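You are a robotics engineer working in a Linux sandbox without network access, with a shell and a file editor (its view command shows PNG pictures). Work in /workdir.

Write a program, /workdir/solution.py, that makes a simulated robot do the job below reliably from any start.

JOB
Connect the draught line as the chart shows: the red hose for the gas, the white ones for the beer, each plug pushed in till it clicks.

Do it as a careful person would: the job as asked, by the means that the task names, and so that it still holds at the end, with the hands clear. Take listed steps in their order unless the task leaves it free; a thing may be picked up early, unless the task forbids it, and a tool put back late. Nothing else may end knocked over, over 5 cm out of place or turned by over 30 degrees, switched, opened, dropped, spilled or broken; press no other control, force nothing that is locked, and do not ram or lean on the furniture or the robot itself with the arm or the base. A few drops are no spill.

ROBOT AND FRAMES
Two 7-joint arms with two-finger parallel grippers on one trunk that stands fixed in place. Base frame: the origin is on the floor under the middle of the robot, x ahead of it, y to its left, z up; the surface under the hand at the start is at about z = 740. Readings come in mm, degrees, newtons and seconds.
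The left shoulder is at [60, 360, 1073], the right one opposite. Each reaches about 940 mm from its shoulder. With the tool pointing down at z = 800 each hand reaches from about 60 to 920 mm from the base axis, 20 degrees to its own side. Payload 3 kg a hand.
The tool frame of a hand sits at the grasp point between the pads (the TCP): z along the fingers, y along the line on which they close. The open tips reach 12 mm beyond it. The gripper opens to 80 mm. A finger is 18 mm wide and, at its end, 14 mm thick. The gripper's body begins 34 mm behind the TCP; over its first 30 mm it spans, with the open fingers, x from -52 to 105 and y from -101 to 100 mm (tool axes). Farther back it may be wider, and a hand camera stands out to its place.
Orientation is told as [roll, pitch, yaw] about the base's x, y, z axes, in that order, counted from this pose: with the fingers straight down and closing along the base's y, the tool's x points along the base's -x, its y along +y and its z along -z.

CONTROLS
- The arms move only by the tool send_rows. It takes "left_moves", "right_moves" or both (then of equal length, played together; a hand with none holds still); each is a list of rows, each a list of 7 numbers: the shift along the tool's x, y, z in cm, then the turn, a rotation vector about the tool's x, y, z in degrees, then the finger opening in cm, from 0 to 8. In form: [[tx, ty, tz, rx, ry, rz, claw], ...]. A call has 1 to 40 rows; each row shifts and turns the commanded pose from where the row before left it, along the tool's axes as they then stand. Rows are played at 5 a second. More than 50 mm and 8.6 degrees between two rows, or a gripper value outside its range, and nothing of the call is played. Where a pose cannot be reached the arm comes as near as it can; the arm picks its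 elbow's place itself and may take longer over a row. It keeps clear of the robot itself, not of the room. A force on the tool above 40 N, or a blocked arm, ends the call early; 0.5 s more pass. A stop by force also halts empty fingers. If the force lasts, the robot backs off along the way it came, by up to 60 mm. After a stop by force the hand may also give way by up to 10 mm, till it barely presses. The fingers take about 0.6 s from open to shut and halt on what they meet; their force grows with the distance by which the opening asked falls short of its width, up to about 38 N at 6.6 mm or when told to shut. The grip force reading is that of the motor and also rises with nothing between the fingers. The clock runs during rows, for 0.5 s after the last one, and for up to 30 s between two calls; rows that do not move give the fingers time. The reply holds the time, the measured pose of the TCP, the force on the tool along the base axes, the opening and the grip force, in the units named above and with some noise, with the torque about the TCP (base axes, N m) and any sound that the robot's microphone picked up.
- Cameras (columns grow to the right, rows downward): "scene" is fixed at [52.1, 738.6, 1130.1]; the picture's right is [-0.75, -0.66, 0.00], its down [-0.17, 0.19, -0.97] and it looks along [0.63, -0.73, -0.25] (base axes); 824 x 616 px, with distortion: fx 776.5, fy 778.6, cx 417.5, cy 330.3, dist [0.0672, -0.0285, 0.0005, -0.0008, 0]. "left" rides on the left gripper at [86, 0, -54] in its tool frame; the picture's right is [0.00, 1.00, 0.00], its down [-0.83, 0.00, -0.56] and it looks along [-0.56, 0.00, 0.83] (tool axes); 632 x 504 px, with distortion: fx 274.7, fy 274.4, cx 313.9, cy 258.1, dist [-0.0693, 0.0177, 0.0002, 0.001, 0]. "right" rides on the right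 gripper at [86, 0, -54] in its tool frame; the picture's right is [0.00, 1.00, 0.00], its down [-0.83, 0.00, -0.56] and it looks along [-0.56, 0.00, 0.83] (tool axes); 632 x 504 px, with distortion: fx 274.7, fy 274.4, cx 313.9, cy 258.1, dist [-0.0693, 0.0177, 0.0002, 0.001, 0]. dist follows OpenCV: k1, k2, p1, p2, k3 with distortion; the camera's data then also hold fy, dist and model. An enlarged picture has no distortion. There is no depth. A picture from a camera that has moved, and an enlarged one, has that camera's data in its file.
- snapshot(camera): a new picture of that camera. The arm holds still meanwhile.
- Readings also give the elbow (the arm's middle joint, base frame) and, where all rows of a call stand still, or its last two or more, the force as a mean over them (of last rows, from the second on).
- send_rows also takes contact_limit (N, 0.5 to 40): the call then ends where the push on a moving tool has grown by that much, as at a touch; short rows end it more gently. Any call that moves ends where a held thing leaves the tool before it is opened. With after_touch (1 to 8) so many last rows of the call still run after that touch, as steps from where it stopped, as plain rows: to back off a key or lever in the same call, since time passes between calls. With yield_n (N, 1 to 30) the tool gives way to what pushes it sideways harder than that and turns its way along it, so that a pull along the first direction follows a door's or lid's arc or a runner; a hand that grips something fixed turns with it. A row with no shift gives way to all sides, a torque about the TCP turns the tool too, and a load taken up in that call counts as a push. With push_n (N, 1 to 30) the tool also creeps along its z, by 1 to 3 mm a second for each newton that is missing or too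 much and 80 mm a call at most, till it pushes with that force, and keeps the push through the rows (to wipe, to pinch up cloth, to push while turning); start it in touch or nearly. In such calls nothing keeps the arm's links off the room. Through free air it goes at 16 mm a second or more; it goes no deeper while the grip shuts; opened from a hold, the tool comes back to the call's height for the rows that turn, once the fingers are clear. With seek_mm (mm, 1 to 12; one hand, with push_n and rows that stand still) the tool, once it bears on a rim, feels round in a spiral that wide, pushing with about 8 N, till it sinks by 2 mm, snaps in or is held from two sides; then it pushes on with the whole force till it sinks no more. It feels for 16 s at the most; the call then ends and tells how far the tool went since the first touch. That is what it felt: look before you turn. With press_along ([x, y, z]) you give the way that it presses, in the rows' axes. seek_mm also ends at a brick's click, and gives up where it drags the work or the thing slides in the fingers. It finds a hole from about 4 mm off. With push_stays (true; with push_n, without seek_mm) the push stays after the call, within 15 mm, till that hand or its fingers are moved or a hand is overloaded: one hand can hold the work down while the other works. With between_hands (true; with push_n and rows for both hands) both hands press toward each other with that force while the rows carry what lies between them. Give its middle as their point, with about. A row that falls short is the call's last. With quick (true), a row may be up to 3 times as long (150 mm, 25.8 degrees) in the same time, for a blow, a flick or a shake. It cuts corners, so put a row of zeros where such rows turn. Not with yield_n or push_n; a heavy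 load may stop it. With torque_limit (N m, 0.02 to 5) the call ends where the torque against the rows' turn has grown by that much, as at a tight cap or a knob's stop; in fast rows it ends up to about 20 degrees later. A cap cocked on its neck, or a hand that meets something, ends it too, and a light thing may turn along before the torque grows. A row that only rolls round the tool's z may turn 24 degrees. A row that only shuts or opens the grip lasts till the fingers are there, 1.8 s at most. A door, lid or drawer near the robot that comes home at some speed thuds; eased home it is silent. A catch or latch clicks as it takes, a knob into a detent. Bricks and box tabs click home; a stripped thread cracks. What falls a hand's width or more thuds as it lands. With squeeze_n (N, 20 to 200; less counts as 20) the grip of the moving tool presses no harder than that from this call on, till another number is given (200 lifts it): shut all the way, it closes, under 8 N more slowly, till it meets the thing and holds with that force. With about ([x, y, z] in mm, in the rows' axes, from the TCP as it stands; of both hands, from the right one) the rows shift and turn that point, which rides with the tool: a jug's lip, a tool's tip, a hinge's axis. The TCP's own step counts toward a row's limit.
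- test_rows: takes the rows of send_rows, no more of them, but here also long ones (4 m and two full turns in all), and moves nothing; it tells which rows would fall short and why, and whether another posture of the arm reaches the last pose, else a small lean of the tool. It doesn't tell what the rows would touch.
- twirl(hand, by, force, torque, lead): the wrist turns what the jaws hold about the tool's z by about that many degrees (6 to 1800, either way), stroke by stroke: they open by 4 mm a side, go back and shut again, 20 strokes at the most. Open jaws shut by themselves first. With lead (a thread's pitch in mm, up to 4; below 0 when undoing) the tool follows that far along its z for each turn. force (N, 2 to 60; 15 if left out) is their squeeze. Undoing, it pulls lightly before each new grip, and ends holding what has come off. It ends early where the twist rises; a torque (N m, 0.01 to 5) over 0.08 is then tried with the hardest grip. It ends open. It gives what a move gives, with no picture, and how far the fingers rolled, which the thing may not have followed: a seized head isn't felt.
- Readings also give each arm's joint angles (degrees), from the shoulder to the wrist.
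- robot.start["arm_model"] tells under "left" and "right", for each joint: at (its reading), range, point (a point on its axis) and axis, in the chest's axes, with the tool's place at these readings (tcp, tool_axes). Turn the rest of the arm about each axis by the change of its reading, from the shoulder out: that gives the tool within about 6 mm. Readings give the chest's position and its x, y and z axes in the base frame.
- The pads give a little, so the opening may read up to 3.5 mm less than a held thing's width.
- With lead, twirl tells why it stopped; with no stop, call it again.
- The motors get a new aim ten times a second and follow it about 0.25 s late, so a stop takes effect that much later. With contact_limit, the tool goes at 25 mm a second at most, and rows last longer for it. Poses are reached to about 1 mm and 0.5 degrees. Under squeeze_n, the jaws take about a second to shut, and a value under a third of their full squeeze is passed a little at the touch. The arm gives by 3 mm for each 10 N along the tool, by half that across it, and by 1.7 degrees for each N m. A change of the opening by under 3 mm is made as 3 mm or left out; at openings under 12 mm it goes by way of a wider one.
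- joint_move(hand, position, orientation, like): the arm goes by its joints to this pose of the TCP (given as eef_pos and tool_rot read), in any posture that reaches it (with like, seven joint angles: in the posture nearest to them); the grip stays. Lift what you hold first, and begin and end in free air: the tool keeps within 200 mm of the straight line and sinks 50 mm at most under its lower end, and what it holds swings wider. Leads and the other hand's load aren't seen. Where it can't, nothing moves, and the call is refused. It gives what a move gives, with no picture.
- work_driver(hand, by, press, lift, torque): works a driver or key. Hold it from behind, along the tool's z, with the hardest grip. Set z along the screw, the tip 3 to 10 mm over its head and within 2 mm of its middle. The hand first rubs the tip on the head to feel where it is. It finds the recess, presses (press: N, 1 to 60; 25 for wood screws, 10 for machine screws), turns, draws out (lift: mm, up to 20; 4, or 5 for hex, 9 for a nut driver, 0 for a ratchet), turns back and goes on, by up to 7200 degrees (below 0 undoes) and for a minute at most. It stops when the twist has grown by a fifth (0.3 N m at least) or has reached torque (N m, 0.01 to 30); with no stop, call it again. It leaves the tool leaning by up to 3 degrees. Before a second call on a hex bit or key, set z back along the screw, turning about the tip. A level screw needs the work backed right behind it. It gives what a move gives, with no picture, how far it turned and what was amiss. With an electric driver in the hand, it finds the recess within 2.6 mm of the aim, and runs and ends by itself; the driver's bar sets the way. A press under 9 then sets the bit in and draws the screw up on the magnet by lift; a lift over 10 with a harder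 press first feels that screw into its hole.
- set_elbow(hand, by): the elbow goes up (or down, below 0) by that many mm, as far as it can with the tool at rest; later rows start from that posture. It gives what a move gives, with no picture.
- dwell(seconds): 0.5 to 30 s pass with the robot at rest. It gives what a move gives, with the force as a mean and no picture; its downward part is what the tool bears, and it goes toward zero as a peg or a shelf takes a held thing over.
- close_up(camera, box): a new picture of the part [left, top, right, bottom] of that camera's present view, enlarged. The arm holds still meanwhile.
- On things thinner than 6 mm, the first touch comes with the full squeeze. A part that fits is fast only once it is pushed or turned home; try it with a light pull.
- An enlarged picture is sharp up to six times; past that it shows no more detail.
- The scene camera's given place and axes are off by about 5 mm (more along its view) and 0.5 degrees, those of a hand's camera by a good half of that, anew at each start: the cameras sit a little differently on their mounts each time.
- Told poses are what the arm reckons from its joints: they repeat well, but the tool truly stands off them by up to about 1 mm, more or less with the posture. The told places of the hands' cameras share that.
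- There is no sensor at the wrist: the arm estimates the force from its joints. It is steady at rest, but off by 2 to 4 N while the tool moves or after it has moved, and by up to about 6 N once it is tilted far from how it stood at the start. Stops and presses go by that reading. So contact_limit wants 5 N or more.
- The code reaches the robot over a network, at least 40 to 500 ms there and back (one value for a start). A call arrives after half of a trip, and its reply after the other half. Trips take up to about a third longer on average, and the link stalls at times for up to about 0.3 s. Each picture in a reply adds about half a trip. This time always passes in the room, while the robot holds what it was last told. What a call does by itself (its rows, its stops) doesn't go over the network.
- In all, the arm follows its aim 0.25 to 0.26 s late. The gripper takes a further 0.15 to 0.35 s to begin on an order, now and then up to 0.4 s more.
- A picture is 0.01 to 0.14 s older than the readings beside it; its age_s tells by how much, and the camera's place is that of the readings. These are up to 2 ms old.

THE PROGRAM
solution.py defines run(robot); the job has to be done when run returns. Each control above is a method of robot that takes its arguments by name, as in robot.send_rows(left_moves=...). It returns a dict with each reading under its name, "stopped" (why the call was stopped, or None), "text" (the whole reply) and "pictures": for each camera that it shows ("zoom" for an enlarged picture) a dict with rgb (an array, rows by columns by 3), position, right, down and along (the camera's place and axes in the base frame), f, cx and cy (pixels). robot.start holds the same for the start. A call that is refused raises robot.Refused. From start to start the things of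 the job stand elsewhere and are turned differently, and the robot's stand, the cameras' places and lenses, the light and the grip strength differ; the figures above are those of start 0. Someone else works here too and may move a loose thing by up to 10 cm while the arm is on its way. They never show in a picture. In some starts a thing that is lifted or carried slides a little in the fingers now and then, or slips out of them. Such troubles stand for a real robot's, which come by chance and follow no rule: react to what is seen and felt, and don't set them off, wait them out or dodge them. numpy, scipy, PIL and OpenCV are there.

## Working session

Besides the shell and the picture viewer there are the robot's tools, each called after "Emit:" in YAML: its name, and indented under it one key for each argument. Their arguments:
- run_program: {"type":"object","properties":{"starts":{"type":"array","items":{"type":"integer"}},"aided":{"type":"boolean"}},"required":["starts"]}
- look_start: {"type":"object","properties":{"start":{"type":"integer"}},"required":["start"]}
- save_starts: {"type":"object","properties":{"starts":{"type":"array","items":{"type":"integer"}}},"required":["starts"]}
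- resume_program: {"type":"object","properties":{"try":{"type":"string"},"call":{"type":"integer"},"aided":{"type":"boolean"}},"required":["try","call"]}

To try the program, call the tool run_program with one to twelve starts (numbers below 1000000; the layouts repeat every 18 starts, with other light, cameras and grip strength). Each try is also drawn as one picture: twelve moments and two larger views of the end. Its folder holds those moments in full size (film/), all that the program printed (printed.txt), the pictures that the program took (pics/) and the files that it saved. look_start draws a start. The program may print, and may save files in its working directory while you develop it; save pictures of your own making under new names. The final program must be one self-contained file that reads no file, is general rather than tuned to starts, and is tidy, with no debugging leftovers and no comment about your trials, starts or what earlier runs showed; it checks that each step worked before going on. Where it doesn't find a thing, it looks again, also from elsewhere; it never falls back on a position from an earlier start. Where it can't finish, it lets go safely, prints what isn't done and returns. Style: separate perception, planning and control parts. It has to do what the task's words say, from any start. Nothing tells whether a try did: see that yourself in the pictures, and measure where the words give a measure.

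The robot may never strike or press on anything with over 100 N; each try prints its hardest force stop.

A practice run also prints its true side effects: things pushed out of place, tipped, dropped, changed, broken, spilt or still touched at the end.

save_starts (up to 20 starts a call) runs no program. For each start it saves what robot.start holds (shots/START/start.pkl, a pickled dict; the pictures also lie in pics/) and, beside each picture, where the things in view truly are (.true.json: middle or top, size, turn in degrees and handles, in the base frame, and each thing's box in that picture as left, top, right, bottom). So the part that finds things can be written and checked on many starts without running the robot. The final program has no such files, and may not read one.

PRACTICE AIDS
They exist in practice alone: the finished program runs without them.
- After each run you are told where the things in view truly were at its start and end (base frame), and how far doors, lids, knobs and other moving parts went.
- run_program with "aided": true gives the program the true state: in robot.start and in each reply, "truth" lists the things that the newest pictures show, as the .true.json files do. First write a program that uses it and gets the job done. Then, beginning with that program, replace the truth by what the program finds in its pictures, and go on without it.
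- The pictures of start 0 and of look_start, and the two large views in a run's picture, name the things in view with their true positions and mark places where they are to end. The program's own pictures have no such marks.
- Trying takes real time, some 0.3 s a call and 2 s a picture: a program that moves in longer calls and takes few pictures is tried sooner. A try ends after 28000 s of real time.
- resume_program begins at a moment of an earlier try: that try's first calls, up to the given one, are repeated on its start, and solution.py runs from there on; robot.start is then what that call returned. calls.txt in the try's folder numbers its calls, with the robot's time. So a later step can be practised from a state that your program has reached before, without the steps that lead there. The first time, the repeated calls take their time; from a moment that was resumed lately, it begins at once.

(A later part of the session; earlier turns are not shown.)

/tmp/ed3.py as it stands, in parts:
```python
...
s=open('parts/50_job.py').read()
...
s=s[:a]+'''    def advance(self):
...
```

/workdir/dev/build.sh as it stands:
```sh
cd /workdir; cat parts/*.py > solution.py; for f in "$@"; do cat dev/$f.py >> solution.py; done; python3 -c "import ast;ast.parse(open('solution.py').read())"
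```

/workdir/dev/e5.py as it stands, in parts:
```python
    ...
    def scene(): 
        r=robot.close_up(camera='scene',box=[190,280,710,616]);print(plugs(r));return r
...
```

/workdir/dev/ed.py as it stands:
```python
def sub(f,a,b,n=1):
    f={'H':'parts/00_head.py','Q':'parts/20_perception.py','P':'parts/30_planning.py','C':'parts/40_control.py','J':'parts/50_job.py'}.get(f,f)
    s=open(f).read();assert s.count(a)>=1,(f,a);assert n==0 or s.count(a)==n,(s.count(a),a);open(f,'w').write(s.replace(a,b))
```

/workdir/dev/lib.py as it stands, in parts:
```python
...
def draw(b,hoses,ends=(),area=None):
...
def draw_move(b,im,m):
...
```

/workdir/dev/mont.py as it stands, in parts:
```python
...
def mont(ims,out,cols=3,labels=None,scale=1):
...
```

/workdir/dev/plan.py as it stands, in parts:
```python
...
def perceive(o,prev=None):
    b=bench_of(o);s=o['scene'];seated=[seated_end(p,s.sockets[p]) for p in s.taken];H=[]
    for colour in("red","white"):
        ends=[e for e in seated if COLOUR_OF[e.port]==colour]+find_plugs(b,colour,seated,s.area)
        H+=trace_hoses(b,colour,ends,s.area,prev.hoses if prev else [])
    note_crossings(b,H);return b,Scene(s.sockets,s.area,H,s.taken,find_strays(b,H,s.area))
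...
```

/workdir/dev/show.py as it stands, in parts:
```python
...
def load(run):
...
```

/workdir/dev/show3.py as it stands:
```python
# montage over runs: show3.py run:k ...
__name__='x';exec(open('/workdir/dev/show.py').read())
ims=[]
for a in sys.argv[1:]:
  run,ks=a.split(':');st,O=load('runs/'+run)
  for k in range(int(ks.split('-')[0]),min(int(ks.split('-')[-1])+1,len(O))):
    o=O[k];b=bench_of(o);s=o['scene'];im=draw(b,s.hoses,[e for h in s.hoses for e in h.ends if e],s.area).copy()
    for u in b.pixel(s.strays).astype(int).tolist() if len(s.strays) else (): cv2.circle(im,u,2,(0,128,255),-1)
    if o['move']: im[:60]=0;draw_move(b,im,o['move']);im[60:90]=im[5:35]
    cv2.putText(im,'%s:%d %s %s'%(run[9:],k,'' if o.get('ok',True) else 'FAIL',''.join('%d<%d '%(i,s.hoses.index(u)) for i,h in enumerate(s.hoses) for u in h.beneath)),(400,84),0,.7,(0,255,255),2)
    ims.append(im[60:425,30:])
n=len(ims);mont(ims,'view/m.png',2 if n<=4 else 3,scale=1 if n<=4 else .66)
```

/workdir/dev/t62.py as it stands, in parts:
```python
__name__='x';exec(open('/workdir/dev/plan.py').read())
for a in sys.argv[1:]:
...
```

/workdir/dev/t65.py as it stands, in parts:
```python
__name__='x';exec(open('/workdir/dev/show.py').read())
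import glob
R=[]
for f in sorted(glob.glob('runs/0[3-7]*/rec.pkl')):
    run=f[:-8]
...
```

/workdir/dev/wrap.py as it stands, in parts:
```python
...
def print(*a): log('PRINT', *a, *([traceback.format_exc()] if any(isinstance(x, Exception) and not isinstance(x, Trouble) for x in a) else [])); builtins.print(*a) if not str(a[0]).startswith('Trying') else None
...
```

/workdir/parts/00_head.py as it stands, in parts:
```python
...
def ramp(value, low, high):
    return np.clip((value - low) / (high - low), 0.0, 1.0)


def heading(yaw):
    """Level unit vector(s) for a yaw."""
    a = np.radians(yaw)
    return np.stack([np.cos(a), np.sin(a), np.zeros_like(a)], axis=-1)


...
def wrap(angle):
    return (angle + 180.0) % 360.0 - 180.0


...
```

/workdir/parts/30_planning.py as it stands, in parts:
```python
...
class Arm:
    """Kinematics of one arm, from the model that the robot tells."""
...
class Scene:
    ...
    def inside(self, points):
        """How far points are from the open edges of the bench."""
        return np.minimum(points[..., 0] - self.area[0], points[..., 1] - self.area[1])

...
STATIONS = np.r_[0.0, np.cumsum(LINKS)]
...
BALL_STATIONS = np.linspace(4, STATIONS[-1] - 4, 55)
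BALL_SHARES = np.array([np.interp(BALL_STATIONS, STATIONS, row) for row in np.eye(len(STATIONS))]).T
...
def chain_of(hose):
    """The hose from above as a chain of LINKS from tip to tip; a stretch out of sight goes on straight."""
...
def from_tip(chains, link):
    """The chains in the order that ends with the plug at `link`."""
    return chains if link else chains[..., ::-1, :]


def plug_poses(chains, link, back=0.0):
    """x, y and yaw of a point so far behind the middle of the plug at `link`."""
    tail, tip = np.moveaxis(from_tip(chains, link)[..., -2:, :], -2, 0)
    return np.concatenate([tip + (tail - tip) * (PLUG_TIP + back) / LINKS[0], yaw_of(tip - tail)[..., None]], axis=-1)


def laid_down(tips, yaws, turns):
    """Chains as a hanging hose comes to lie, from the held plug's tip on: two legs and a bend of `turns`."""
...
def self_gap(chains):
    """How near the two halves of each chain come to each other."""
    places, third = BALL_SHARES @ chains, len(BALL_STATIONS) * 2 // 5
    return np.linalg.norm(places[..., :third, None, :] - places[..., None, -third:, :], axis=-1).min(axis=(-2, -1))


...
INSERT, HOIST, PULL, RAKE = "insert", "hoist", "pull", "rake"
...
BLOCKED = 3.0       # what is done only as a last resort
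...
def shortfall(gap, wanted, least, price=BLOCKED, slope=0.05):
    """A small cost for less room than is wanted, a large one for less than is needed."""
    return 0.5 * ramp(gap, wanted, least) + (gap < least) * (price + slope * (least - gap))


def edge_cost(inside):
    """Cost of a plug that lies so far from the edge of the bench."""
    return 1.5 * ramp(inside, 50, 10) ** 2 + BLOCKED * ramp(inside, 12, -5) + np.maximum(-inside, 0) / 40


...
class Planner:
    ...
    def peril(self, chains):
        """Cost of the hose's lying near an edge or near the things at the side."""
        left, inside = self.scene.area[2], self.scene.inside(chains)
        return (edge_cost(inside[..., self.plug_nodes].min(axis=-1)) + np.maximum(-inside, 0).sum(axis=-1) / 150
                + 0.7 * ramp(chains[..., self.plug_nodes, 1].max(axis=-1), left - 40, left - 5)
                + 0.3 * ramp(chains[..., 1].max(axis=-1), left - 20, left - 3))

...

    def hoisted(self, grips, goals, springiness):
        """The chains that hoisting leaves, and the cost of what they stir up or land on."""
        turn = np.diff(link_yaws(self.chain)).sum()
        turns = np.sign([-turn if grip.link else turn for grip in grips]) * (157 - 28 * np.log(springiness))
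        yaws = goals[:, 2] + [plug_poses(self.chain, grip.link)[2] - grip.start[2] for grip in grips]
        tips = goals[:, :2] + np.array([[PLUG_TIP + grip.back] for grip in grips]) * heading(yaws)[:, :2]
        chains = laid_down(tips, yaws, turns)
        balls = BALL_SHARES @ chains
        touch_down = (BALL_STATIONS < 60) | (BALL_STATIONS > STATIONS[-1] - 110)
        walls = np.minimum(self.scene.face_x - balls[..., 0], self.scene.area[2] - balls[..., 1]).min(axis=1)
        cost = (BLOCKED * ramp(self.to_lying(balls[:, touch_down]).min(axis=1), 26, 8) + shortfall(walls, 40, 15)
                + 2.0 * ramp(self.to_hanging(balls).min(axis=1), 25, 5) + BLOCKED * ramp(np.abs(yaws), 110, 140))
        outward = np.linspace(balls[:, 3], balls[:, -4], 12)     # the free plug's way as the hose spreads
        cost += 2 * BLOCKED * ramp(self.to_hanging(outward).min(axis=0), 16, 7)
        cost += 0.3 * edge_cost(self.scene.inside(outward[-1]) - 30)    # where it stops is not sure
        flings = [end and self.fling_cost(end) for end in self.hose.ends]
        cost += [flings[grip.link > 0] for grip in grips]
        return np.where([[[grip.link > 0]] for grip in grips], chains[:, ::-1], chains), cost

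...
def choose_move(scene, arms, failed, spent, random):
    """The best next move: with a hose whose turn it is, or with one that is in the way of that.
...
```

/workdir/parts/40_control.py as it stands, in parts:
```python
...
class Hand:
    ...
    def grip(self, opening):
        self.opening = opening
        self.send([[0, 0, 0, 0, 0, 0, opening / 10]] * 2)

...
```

View /workdir/view/m.png

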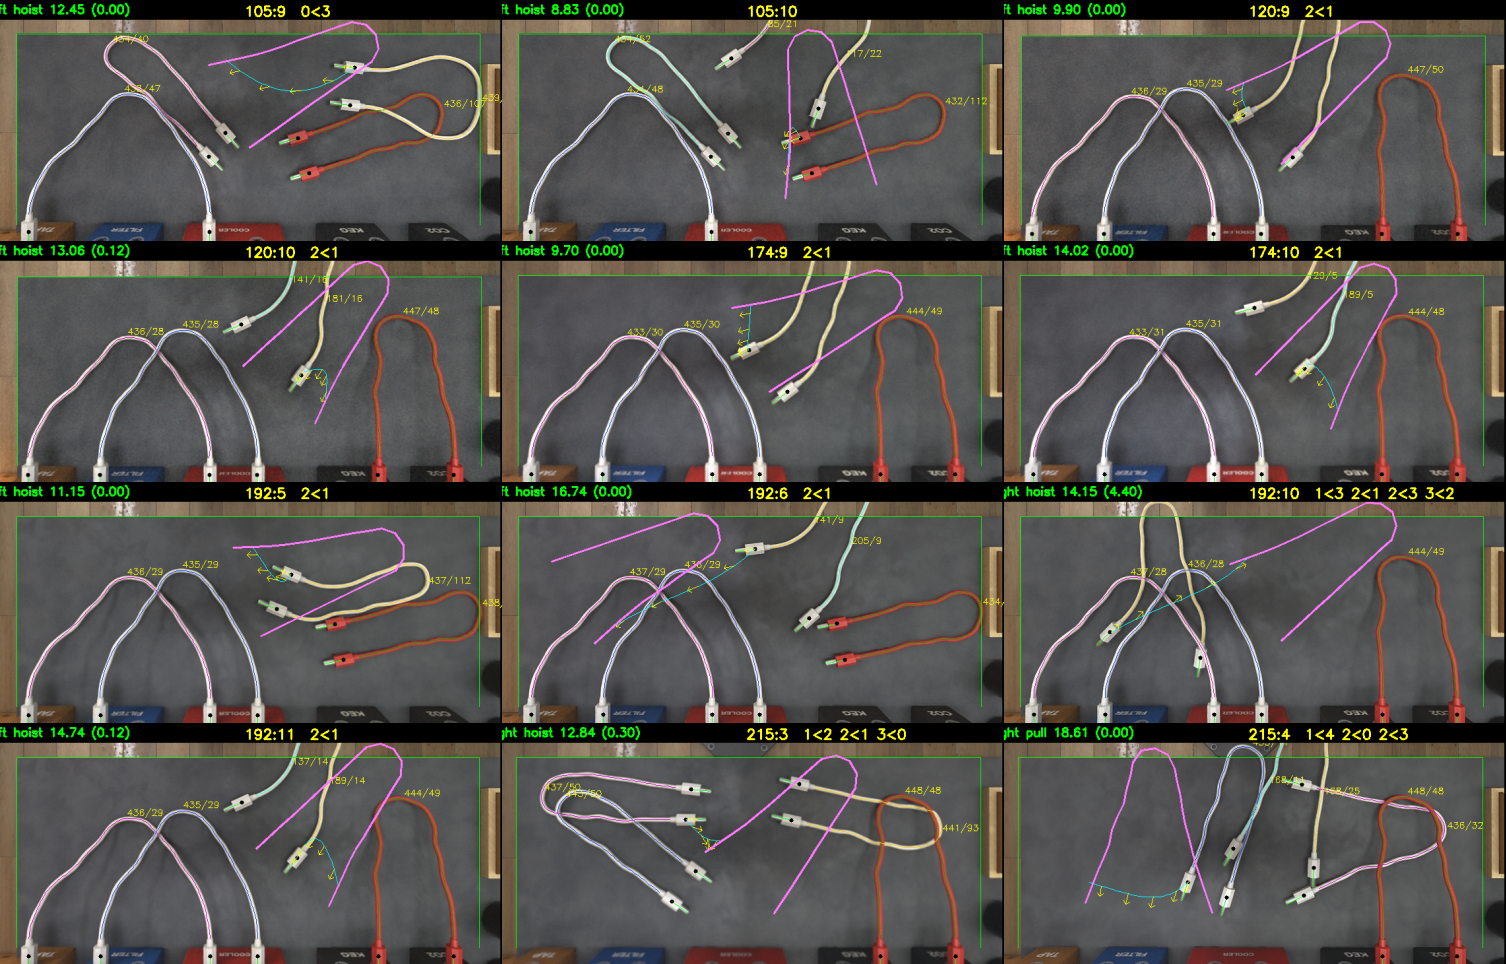

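```bash
cd /workdir; cat > dev/t66.py <<'E'
__name__='x';exec(open('/workdir/dev/show.py').read())
import glob
R=[]
for f in sorted(glob.glob('runs/0[3-7]*/rec.pkl')):
    run=f[:-8]
    try: st,O=load(run)
    except Exception as e: continue
    for k,(o,n) in enumerate(zip(O,O[1:])):
        m=o['move']
        if not(m and o.get('ok') and m.grip.kind==HOIST): continue
        g=m.grip;pred=from_tip(m.outcome,g.link)[::-1];s=o['scene']
        held=plug_poses(m.outcome,g.link);ch=chain_of(m.hose)
        c=[(np.linalg.norm(e.centre[:2]-held[:2]),h,i) for h in n['scene'].hoses if h.colour==m.hose.colour and not h.ports for i,e in enumerate(h.ends) if e]
        d,h,i=min(c,key=lambda t:t[0]) if c else (999,None,0)
        side=np.sign((pred[-1]-held[:2])@heading(held[2]+90)[:2])
        obs=None if h is None or h.ends[1] is None or d>45 else (chain_of(h)[::-1] if i else chain_of(h))
        R.append(dict(run=run[5:],k=k,held=held,side=side,pred=pred,obs=obs,area=s.area,d=d,crossed=self_gap(ch)<10,tilt=g.tilt,back=g.back,flip=abs(wrap(m.controls[3,2]-held[2]))>90))
pickle.dump(R,open('view/t66.pkl','wb'))
im=np.full((760,1500,3),255,np.uint8)
for r in R:
    a=r['held'][2]*r['side'];x=r['held'][0]-r['area'][0]
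    bad=r['obs'] is None
    cv2.circle(im,(int(375+3*a),int(700-2.5*x)),6 if bad else 3,(0,0,0) if r['d']>900 else (255,0,0) if bad and r['d']<45 else (255,160,0) if bad else (0,150,0),-1)
    if not bad:
        fr=np.array([heading(r['held'][2])[:2],r['side']*heading(r['held'][2]+90)[:2]])
        u=((r['obs']-r['held'][:2])@fr.T)[:,::-1]*[2,-2]+[1050,150]
        cv2.polylines(im,[u.astype(np.int32)],False,(255,120,0) if r['crossed'] else (150,150,150),1)
r=R[-2];fr=np.array([heading(r['held'][2])[:2],r['side']*heading(r['held'][2]+90)[:2]])
cv2.polylines(im,[(((r['pred']-r['held'][:2])@fr.T)[:,::-1]*[2,-2]+[1050,150]).astype(np.int32)],False,(255,0,255),2)
for a in range(-120,121,30): cv2.putText(im,str(a),(365+3*a,730),0,.5,(0,0,0))
for x in range(0,281,40): cv2.putText(im,str(x),(0,int(700-2.5*x)),0,.5,(0,0,0))
cv2.imwrite('view/a.png',im[...,::-1])
for r in R:
    if r['obs'] is None: print(r['run'],r['k'],'a',int(r['held'][2]*r['side']),'x',int(r['held'][0]-r['area'][0]),'y',int(r['held'][1]-r['area'][1]),'d',int(r['d']),'pred',int((r['pred'][:,0]-r['area'][0]).min()),r['tilt'],r['back'],r['flip'])
E
OMP_NUM_THREADS=1 python dev/t66.py
```

```text
030_start900002 11 a 34 x 205 y 130 d 5 pred 1 25.0 6.0 False
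030_start900006 1 a -73 x 74 y 317 d 16 pred 2 0.0 0.0 False
030_start900006 2 a 61 x 163 y 103 d 5 pred 19 25.0 6.0 False
030_start900014 13 a -63 x 79 y 174 d 8 pred -25 0.0 0.0 True
032_start900004 0 a -78 x 54 y 374 d 76 pred 16 0.0 121.65 False
032_start900004 1 a 56 x 169 y 432 d 115 pred 1 0.0 99.95000000000002 False
032_start900004 2 a -76 x 60 y 374 d 74 pred 15 0.0 56.55000000000001 False
032_start900029 1 a 9 x 230 y 461 d 211 pred 2 0.0 78.25 True
032_start900029 2 a -21 x 159 y 630 d 75 pred -40 0.0 34.85 False
032_start900047 0 a 55 x 163 y 340 d 67 pred -8 0.0 121.65 False
032_start900047 1 a -53 x 134 y 208 d 2 pred -3 0.0 99.94999999999993 False
032_start900047 2 a -75 x 52 y 235 d 85 pred 1 0.0 121.65 False
032_start900065 1 a 32 x 163 y 286 d 8 pred -44 0.0 56.549999999999955 False
032_start900065 2 a -62 x 99 y 83 d 114 pred 9 0.0 121.65 True
033_start101 15 a 38 x 167 y 340 d 999 pred -28 0.0 0.0 False
039_start101 0 a 9 x 171 y 566 d 3 pred -57 0.0 0.0 False
039_start101 1 a 33 x 188 y 358 d 6 pred -17 0.0 0.0 False
043_start105 9 a -77 x 40 y 319 d 4 pred -17 0.0 0.0 False
047_start120 9 a -67 x 70 y 337 d 2 pred -20 0.0 0.0 False
061_start166 0 a 43 x 181 y 405 d 2 pred -5 0.0 0.0 False
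061_start166 2 a 39 x 194 y 435 d 999 pred -1 0.0 0.0 False
062_start174 9 a -79 x 43 y 352 d 5 pred -8 0.0 0.0 False
062_start181 0 a -13 x 218 y 259 d 50 pred 0 0.0 0.0 False
063_start179 0 a -26 x 196 y 258 d 66 pred -3 0.0 0.0 False
070_start192 5 a -87 x 45 y 357 d 3 pred 17 0.0 0.0 False
070_start192 10 a -70 x 62 y 344 d 6 pred -20 0.0 0.0 True
071_start209 12 a -62 x 76 y 335 d 999 pred -32 0.0 0.0 False
071_start215 3 a -55 x 126 y 310 d 18 pred -3 0.0 0.0 False
```

View /workdir/view/a.png

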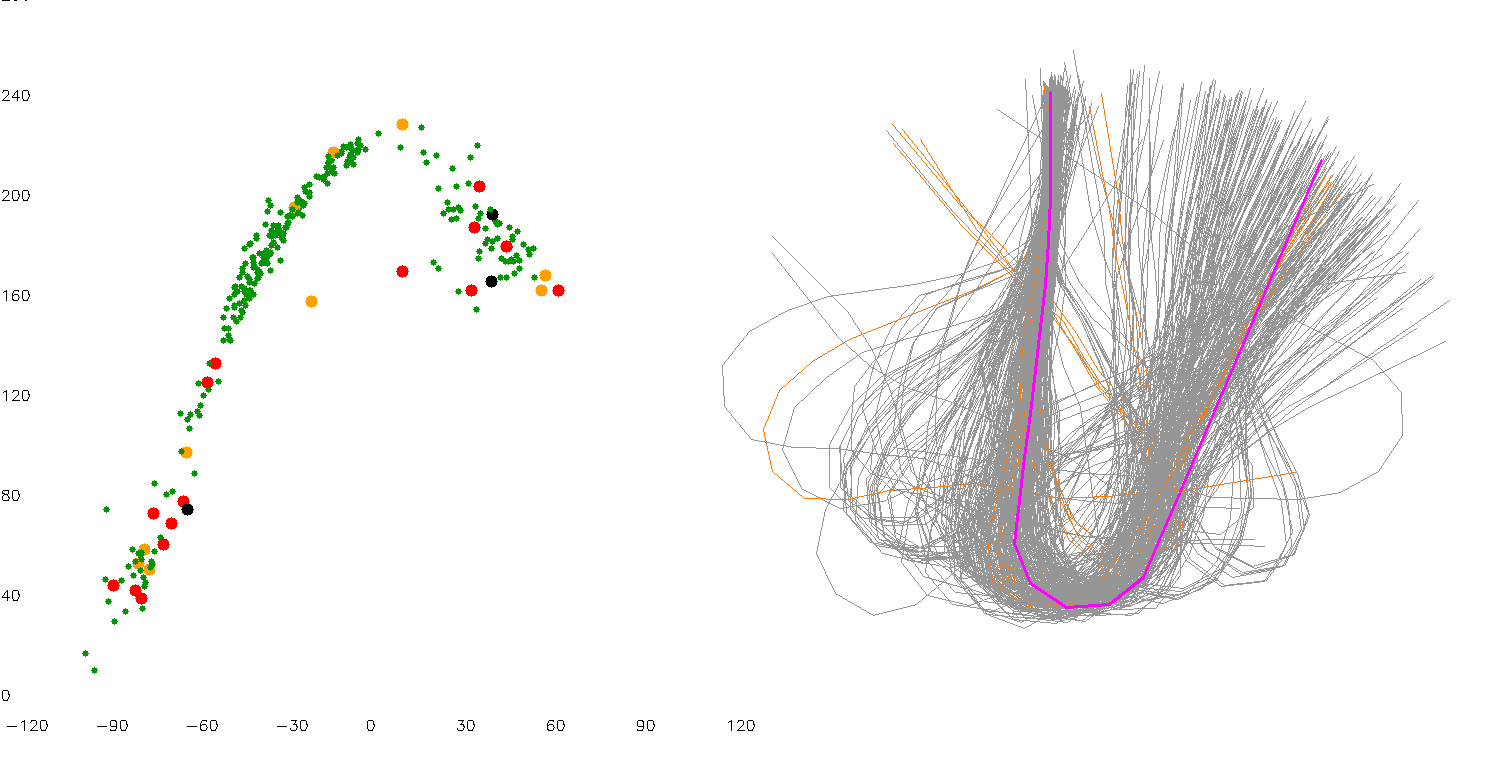

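```bash
cd /workdir; cat dev/t62.py; python - <<'E'
exec(open('/workdir/dev/ed.py').read())
sub('P','''    def hoisted(self, grips, goals, springiness):
''','''    def landing_cost(self, chains):
        """Cost of what hoses that are let down as `chains`, from the held plug on, land on or run into."""
        balls = BALL_SHARES @ chains
        touch_down = (BALL_STATIONS < 60) | (BALL_STATIONS > STATIONS[-1] - 110)
        walls = np.minimum(self.scene.face_x - balls[..., 0], self.scene.area[2] - balls[..., 1]).min(axis=1)
        outward = np.linspace(balls[:, 3], balls[:, -4], 12)     # the free plug's way as the hose spreads
        return (BLOCKED * ramp(self.to_lying(balls[:, touch_down]).min(axis=1), 26, 8) + shortfall(walls, 40, 15)
                + 2.0 * ramp(self.to_hanging(balls).min(axis=1), 25, 5)
                + 2 * BLOCKED * ramp(self.to_hanging(outward).min(axis=0), 16, 7)
                + 0.3 * edge_cost(self.scene.inside(outward[-1]) - 30))     # where it stops is not sure

    def drape_cost(self, tips, yaws):
        """Cost of the bend's swinging out over an edge, where it would hang down and draw the plugs after it."""
        bends = tips - STATIONS[-1] * 0.47 * heading(np.add.outer(np.arange(-40, 41, 20), yaws))[..., :2]
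        return 2 * BLOCKED * ramp(self.scene.inside(bends).min(axis=0), -60, -130)

    def hoisted(self, grips, goals, springiness):
''')
sub('P','''        balls = BALL_SHARES @ chains
        touch_down = (BALL_STATIONS < 60) | (BALL_STATIONS > STATIONS[-1] - 110)
        walls = np.minimum(self.scene.face_x - balls[..., 0], self.scene.area[2] - balls[..., 1]).min(axis=1)
        cost = (BLOCKED * ramp(self.to_lying(balls[:, touch_down]).min(axis=1), 26, 8) + shortfall(walls, 40, 15)
                + 2.0 * ramp(self.to_hanging(balls).min(axis=1), 25, 5) + BLOCKED * ramp(np.abs(yaws), 110, 140))
        outward = np.linspace(balls[:, 3], balls[:, -4], 12)     # the free plug's way as the hose spreads
        cost += 2 * BLOCKED * ramp(self.to_hanging(outward).min(axis=0), 16, 7)
        cost += 0.3 * edge_cost(self.scene.inside(outward[-1]) - 30)    # where it stops is not sure
        flings''','''        cost = self.landing_cost(chains)
        if abs(turn) < 100 or None in self.hose.ends:       # it may as well bend the other way
            mirrored = laid_down(tips, yaws, -turns)
            cost = (cost + self.landing_cost(mirrored)) / 2 + self.peril(mirrored)
        cost += self.drape_cost(tips, yaws) + BLOCKED * ramp(np.abs(yaws), 110, 140)
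        flings''')
E
sh dev/build.sh wrap; cat > dev/t67.py <<'E'
import sys; part=int(sys.argv[1]); sys.argv=['x']
exec(open('/workdir/dev/plan.py').read())
R=pickle.load(open('view/t66.pkl','rb'))
sel=[r for r in R if r['run'][:3]>='047' and r['run'][:3] in('047','062','070','071') and r['held'][0]-r['area'][0]<140]
ims=[]
for r in sel[part::2]:
    st,O=load('runs/'+r['run']);k=r['k'];arms={s:Arm(st,s) for s in('left','right')}
    b,sc=perceive(O[k],O[k-1]['scene'] if k else None)
    m=choose_move(sc,arms,[],Counter(),np.random.default_rng(0));o=O[k]['move']
    d=''
    if m.grip.kind==HOIST: h=plug_poses(m.outcome,m.grip.link);d='yaw %d x %d'%(h[2],h[0]-sc.area[0])
    print(r['run'],k,'was %.1f'%o.cost,'x',int(r['held'][0]-r['area'][0]),'->',m.grip.kind,m.hose.colour,'%.1f'%m.cost,d,flush=True)
    im=draw(b,sc.hoses,[e for h in sc.hoses for e in h.ends if e],sc.area);im[:60]=0;draw_move(b,im,m);im[60:90]=im[5:35]
    cv2.putText(im,'%s:%d'%(r['run'][9:],k),(560,84),0,.7,(0,255,255),2);ims.append(im[60:425,30:])
mont(ims[:12],'view/m%d.png'%part,3,scale=.66)
E
export OMP_NUM_THREADS=1; (python dev/t67.py 0 > /tmp/a0 2>&1 &  python dev/t67.py 1 > /tmp/a1 2>&1; wait); cat /tmp/a0 /tmp/a1
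```

```text
__name__='x';exec(open('/workdir/dev/plan.py').read())
for a in sys.argv[1:]:
    run,k=a.split(':');k=int(k);st,O=load('runs/'+run);arms={s:Arm(st,s) for s in('left','right')}
    b,sc=perceive(O[k],O[k-1]['scene'] if k else None);out=[]
    for seed in range(3):
        m=choose_move(sc,arms,[],Counter(),np.random.default_rng(seed));e=m.hose.ends[bool(m.grip.link)]
        out.append((m.grip.kind,m.grip.start[:2].round().tolist(),e.hooks,round(float(m.cost),1)))
    print(a,[[sc.hoses.index(u) for u in h.beneath.elements()] for h in sc.hoses],O[k]['raw']['beneath'],out,flush=True)
047_start120 9 was 9.9 x 70 -> hoist white 9.7 yaw -24 x 201
062_start174 9 was 9.7 x 43 -> hoist white 10.3 yaw -44 x 191
062_start176 1 was 12.7 x 114 -> rake red 11.7 
062_start177 0 was 10.3 x 51 -> hoist white 11.1 yaw 42 x 180
062_start177 6 was 9.3 x 55 -> hoist white 11.1 yaw -32 x 188
070_start186 5 was 14.9 x 39 -> pull white 14.2 
070_start192 5 was 11.1 x 45 -> hoist white 10.9 yaw 28 x 182
070_start197 3 was 12.8 x 121 -> hoist white 12.6 yaw 51 x 185
071_start194 5 was 13.1 x 86 -> hoist white 13.6 yaw -28 x 176
071_start195 1 was 11.5 x 58 -> hoist white 10.5 yaw -31 x 202
071_start195 11 was 13.5 x 53 -> hoist white 12.2 yaw 35 x 174
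071_start209 3 was 10.6 x 46 -> hoist red 11.2 yaw 41 x 187
071_start209 12 was 18.3 x 76 -> hoist white 19.4 yaw 32 x 188
071_start215 7 was 13.8 x 115 -> hoist white 11.6 yaw -103 x 63
047_start132 9 was 12.7 x 48 -> pull red 14.7 
062_start176 0 was 11.0 x 48 -> hoist white 10.8 yaw 33 x 188
062_start176 13 was 8.8 x 83 -> hoist red 9.7 yaw 31 x 200
062_start177 1 was 11.6 x 58 -> hoist white 11.0 yaw 45 x 183
070_start183 10 was 10.2 x 56 -> hoist white 10.3 yaw -35 x 191
070_start190 4 was 14.6 x 31 -> hoist white 13.6 yaw -17 x 175
070_start192 10 was 14.1 x 62 -> hoist white 14.3 yaw 33 x 172
071_start194 0 was 10.4 x 53 -> hoist white 11.3 yaw 42 x 176
071_start195 0 was 10.5 x 55 -> hoist white 10.5 yaw -30 x 202
071_start195 6 was 9.3 x 54 -> hoist white 11.0 yaw -36 x 188
071_start199 8 was 8.7 x 124 -> hoist red 8.6 yaw 14 x 216
071_start209 4 was 12.6 x 134 -> hoist white 12.3 yaw -23 x 215
071_start215 3 was 12.8 x 126 -> hoist white 12.8 yaw 46 x 180
```

```bash
cd /workdir; python - <<'E'
import pickle,numpy as np
R=pickle.load(open('view/t66.pkl','rb'))
out=[]
for r in R:
    a=r['held'][2]*r['side']
    if a>15 and r['obs'] is not None and r['back']<=6:
        f=lambda c:int(min(c[-2:,0].mean()-r['area'][0],c[-2:,1].mean()-r['area'][1]))
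        out.append((int(a),int(r['held'][0]-r['area'][0]),f(r['pred']),f(r['obs'])))
print(len(out));print(sorted(out,key=lambda t:t[3]))
E
export OMP_NUM_THREADS=1; python dev/show3.py 061_start166:0-3 039_start101:0-2 033_start101:14-15
```

```text
57
[(51, 178, 61, 10), (46, 170, 59, 22), (41, 169, 63, 31), (40, 190, 85, 32), (47, 187, 75, 43), (53, 169, 51, 45), (46, 175, 64, 45), (51, 180, 63, 48), (43, 175, 67, 51), (37, 184, 84, 52), (43, 168, 60, 54), (49, 182, 67, 54), (27, 192, 109, 58), (34, 221, 127, 61), (42, 176, 70, 61), (44, 175, 66, 66), (47, 177, 65, 67), (34, 179, 83, 69), (40, 184, 80, 72), (33, 197, 103, 75), (34, 176, 81, 78), (33, 156, 61, 80), (19, 175, 105, 80), (45, 184, 73, 80), (44, 180, 71, 83), (26, 196, 113, 84), (21, 172, 99, 86), (40, 191, 88, 87), (38, 180, 79, 94), (45, 185, 74, 95), (31, 216, 125, 96), (41, 190, 85, 98), (31, 206, 116, 98), (36, 188, 89, 99), (28, 195, 109, 99), (40, 190, 87, 102), (22, 194, 118, 103), (52, 180, 63, 106), (36, 182, 83, 107), (48, 175, 62, 113), (16, 218, 155, 114), (25, 192, 111, 117), (39, 183, 81, 121), (34, 192, 96, 122), (25, 212, 131, 124), (20, 217, 146, 131), (27, 197, 112, 139), (24, 198, 120, 140), (15, 228, 166, 142), (35, 194, 98, 145), (24, 196, 117, 148), (38, 196, 94, 150), (17, 215, 149, 155), (21, 204, 131, 167), (27, 205, 121, 215), (48, 172, 59, 215), (45, 176, 65, 218)]
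```

View /workdir/view/m0.png

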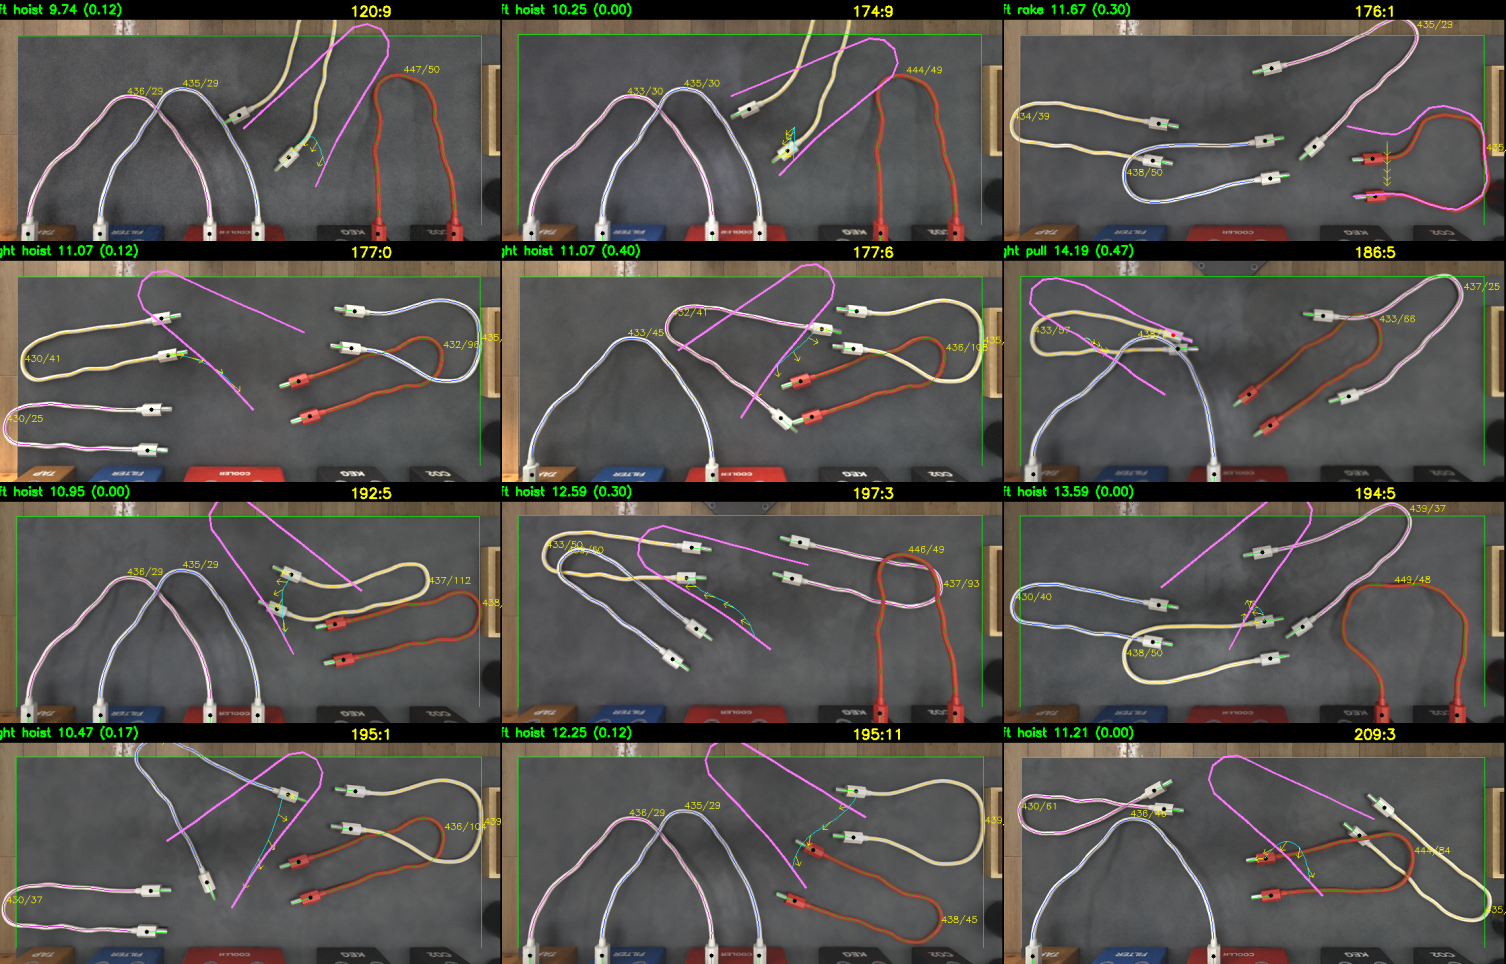

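View /workdir/view/m.png

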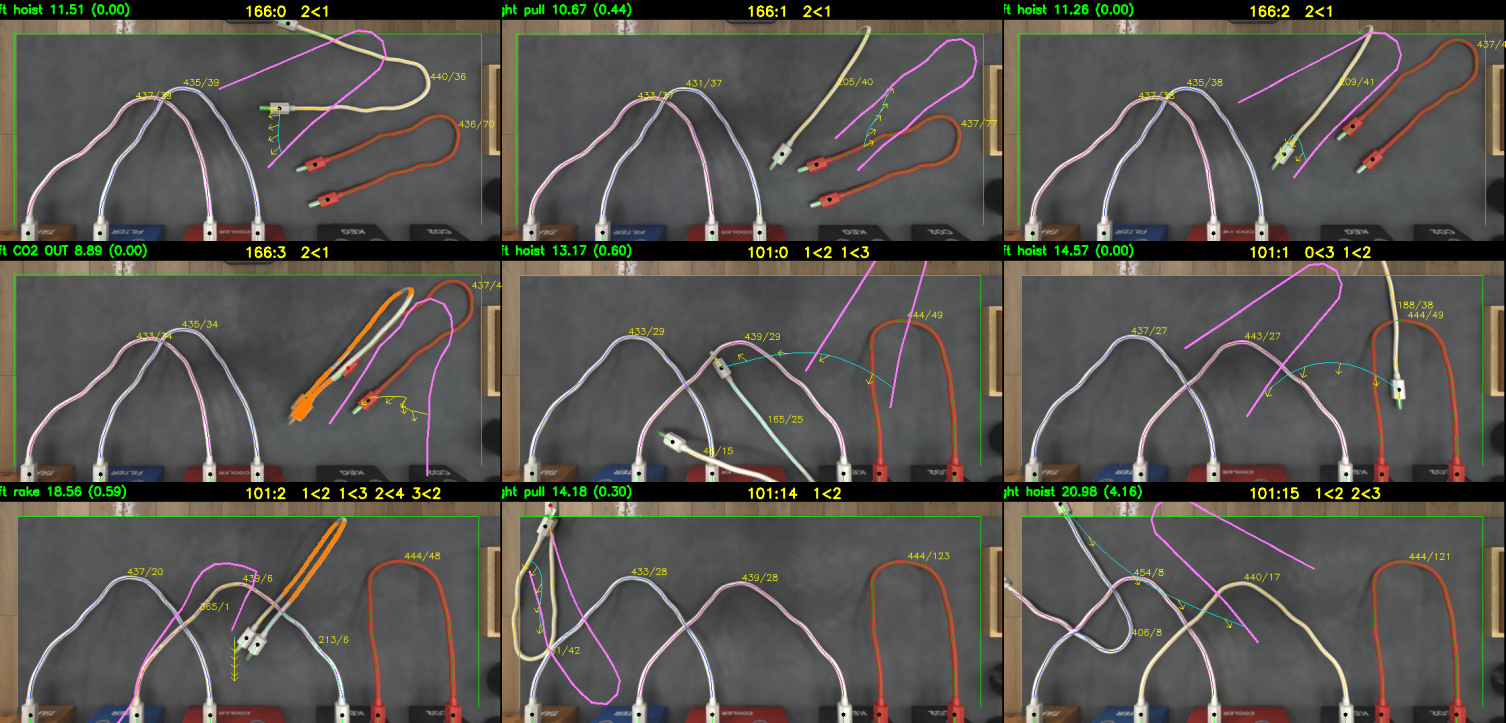

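```bash
cd /workdir && grep -n "def landing_cost" -A60 parts/30_planning.py | head -150
```

```text
678:    def landing_cost(self, chains):
679-        """Cost of what hoses that are let down as `chains`, from the held plug on, land on or run into."""
680-        balls = BALL_SHARES @ chains
681-        touch_down = (BALL_STATIONS < 60) | (BALL_STATIONS > STATIONS[-1] - 110)
682-        walls = np.minimum(self.scene.face_x - balls[..., 0], self.scene.area[2] - balls[..., 1]).min(axis=1)
683-        outward = np.linspace(balls[:, 3], balls[:, -4], 12)     # the free plug's way as the hose spreads
684-        return (BLOCKED * ramp(self.to_lying(balls[:, touch_down]).min(axis=1), 26, 8) + shortfall(walls, 40, 15)
685-                + 2.0 * ramp(self.to_hanging(balls).min(axis=1), 25, 5)
686-                + 2 * BLOCKED * ramp(self.to_hanging(outward).min(axis=0), 16, 7)
687-                + 0.3 * edge_cost(self.scene.inside(outward[-1]) - 30))     # where it stops is not sure
688-
689-    def drape_cost(self, tips, yaws):
690-        """Cost of the bend's swinging out over an edge, where it would hang down and draw the plugs after it."""
691-        bends = tips - STATIONS[-1] * 0.47 * heading(np.add.outer(np.arange(-40, 41, 20), yaws))[..., :2]
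692-        return 2 * BLOCKED * ramp(self.scene.inside(bends).min(axis=0), -60, -130)
693-
694-    def hoisted(self, grips, goals, springiness):
695-        """The chains that hoisting leaves, and the cost of what they stir up or land on."""
696-        turn = np.diff(link_yaws(self.chain)).sum()
697-        turns = np.sign([-turn if grip.link else turn for grip in grips]) * (157 - 28 * np.log(springiness))
698-        yaws = goals[:, 2] + [plug_poses(self.chain, grip.link)[2] - grip.start[2] for grip in grips]
699-        tips = goals[:, :2] + np.array([[PLUG_TIP + grip.back] for grip in grips]) * heading(yaws)[:, :2]
700-        chains = laid_down(tips, yaws, turns)
701-        cost = self.landing_cost(chains)
702-        if abs(turn) < 100 or None in self.hose.ends:       # it may as well bend the other way
703-            mirrored = laid_down(tips, yaws, -turns)
704-            cost = (cost + self.landing_cost(mirrored)) / 2 + self.peril(mirrored)
705-        cost += self.drape_cost(tips, yaws) + BLOCKED * ramp(np.abs(yaws), 110, 140)
706-        flings = [end and self.fling_cost(end) for end in self.hose.ends]
707-        cost += [flings[grip.link > 0] for grip in grips]
708-        return np.where([[[grip.link > 0]] for grip in grips], chains[:, ::-1], chains), cost
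709-
710-    def hand_cost(self, grips, places, axes, yaws):
711-        """Cost of the hand's own way: its length, its room and the strain on the arm."""
712-        kind = grips[0].kind
713-        cost = (np.linalg.norm(np.diff(places, axis=1), axis=2) / 1500 + np.abs(np.diff(yaws)) / 800).sum(axis=1)
714-        for side, arm in self.arms.items():
715-            rows = [k for k, grip in enumerate(grips) if grip.side == side]
716-            cost[rows] += 0.5 * strain_cost(arm.strain(places[rows], axes[rows], yaws[rows]).max(axis=1))
717-        places, axes, yaws = places[:, 1::2], axes[:, 1::2], yaws[:, 1::2]
718-        gaps = self.scene.firm_gap(places, axes)
719-        cost += 0.5 * ramp(gaps, 20, 4).mean(axis=1) + BARRED * (gaps.min(axis=1) < 3)
720-        if kind == INSERT:
721-            tips = places[..., 0] + np.array([[PLUG_TIP + grip.back] for grip in grips]) * heading(yaws)[..., 0]
722-            return cost + 2.0 * ramp(tips[:, 3:].max(axis=1), self.scene.face_x - RUN_UP + 3, self.scene.face_x - 15)
723-        fingers = (finger_box(max(grip.opening for grip in grips)),)
724-        cost += shortfall(gap_to_balls(fingers, places, axes, self.fixed).min(axis=1), 8, -2, BARRED)
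725-        if kind == RAKE:
726-            return cost + 0.6 * ramp(gap_to_balls((CAMERA_BOX,), places, axes, self.others).min(axis=1), 3, -5)
727-        ends, tilts = np.c_[places[:, -1, :2], yaws[:, -1]], np.array([grip.tilt for grip in grips])
728-        return cost + self.room_cost(ends, tilts, PLUG_OPENING, np.zeros((0, 4)))
729-
730-    # How it can go on
731-
732-    def plug_cost(self, chains, link, port, second):
733-        """Least cost of taking up a plug from where the model puts it, which is only roughly right."""
734-        return np.min([costs for _, _, costs in self.plug_options(chains, link, port, second, spare=20.0)], axis=0)
735-
736-    def hoist_cost(self, chains):
737-        return BLOCKED * self.covered(chains) + np.min(
738-            [self.room_cost(plug_poses(chains, link), 0.0, PLUG_OPENING, chain_balls(chains, link), spare=30.0)
```

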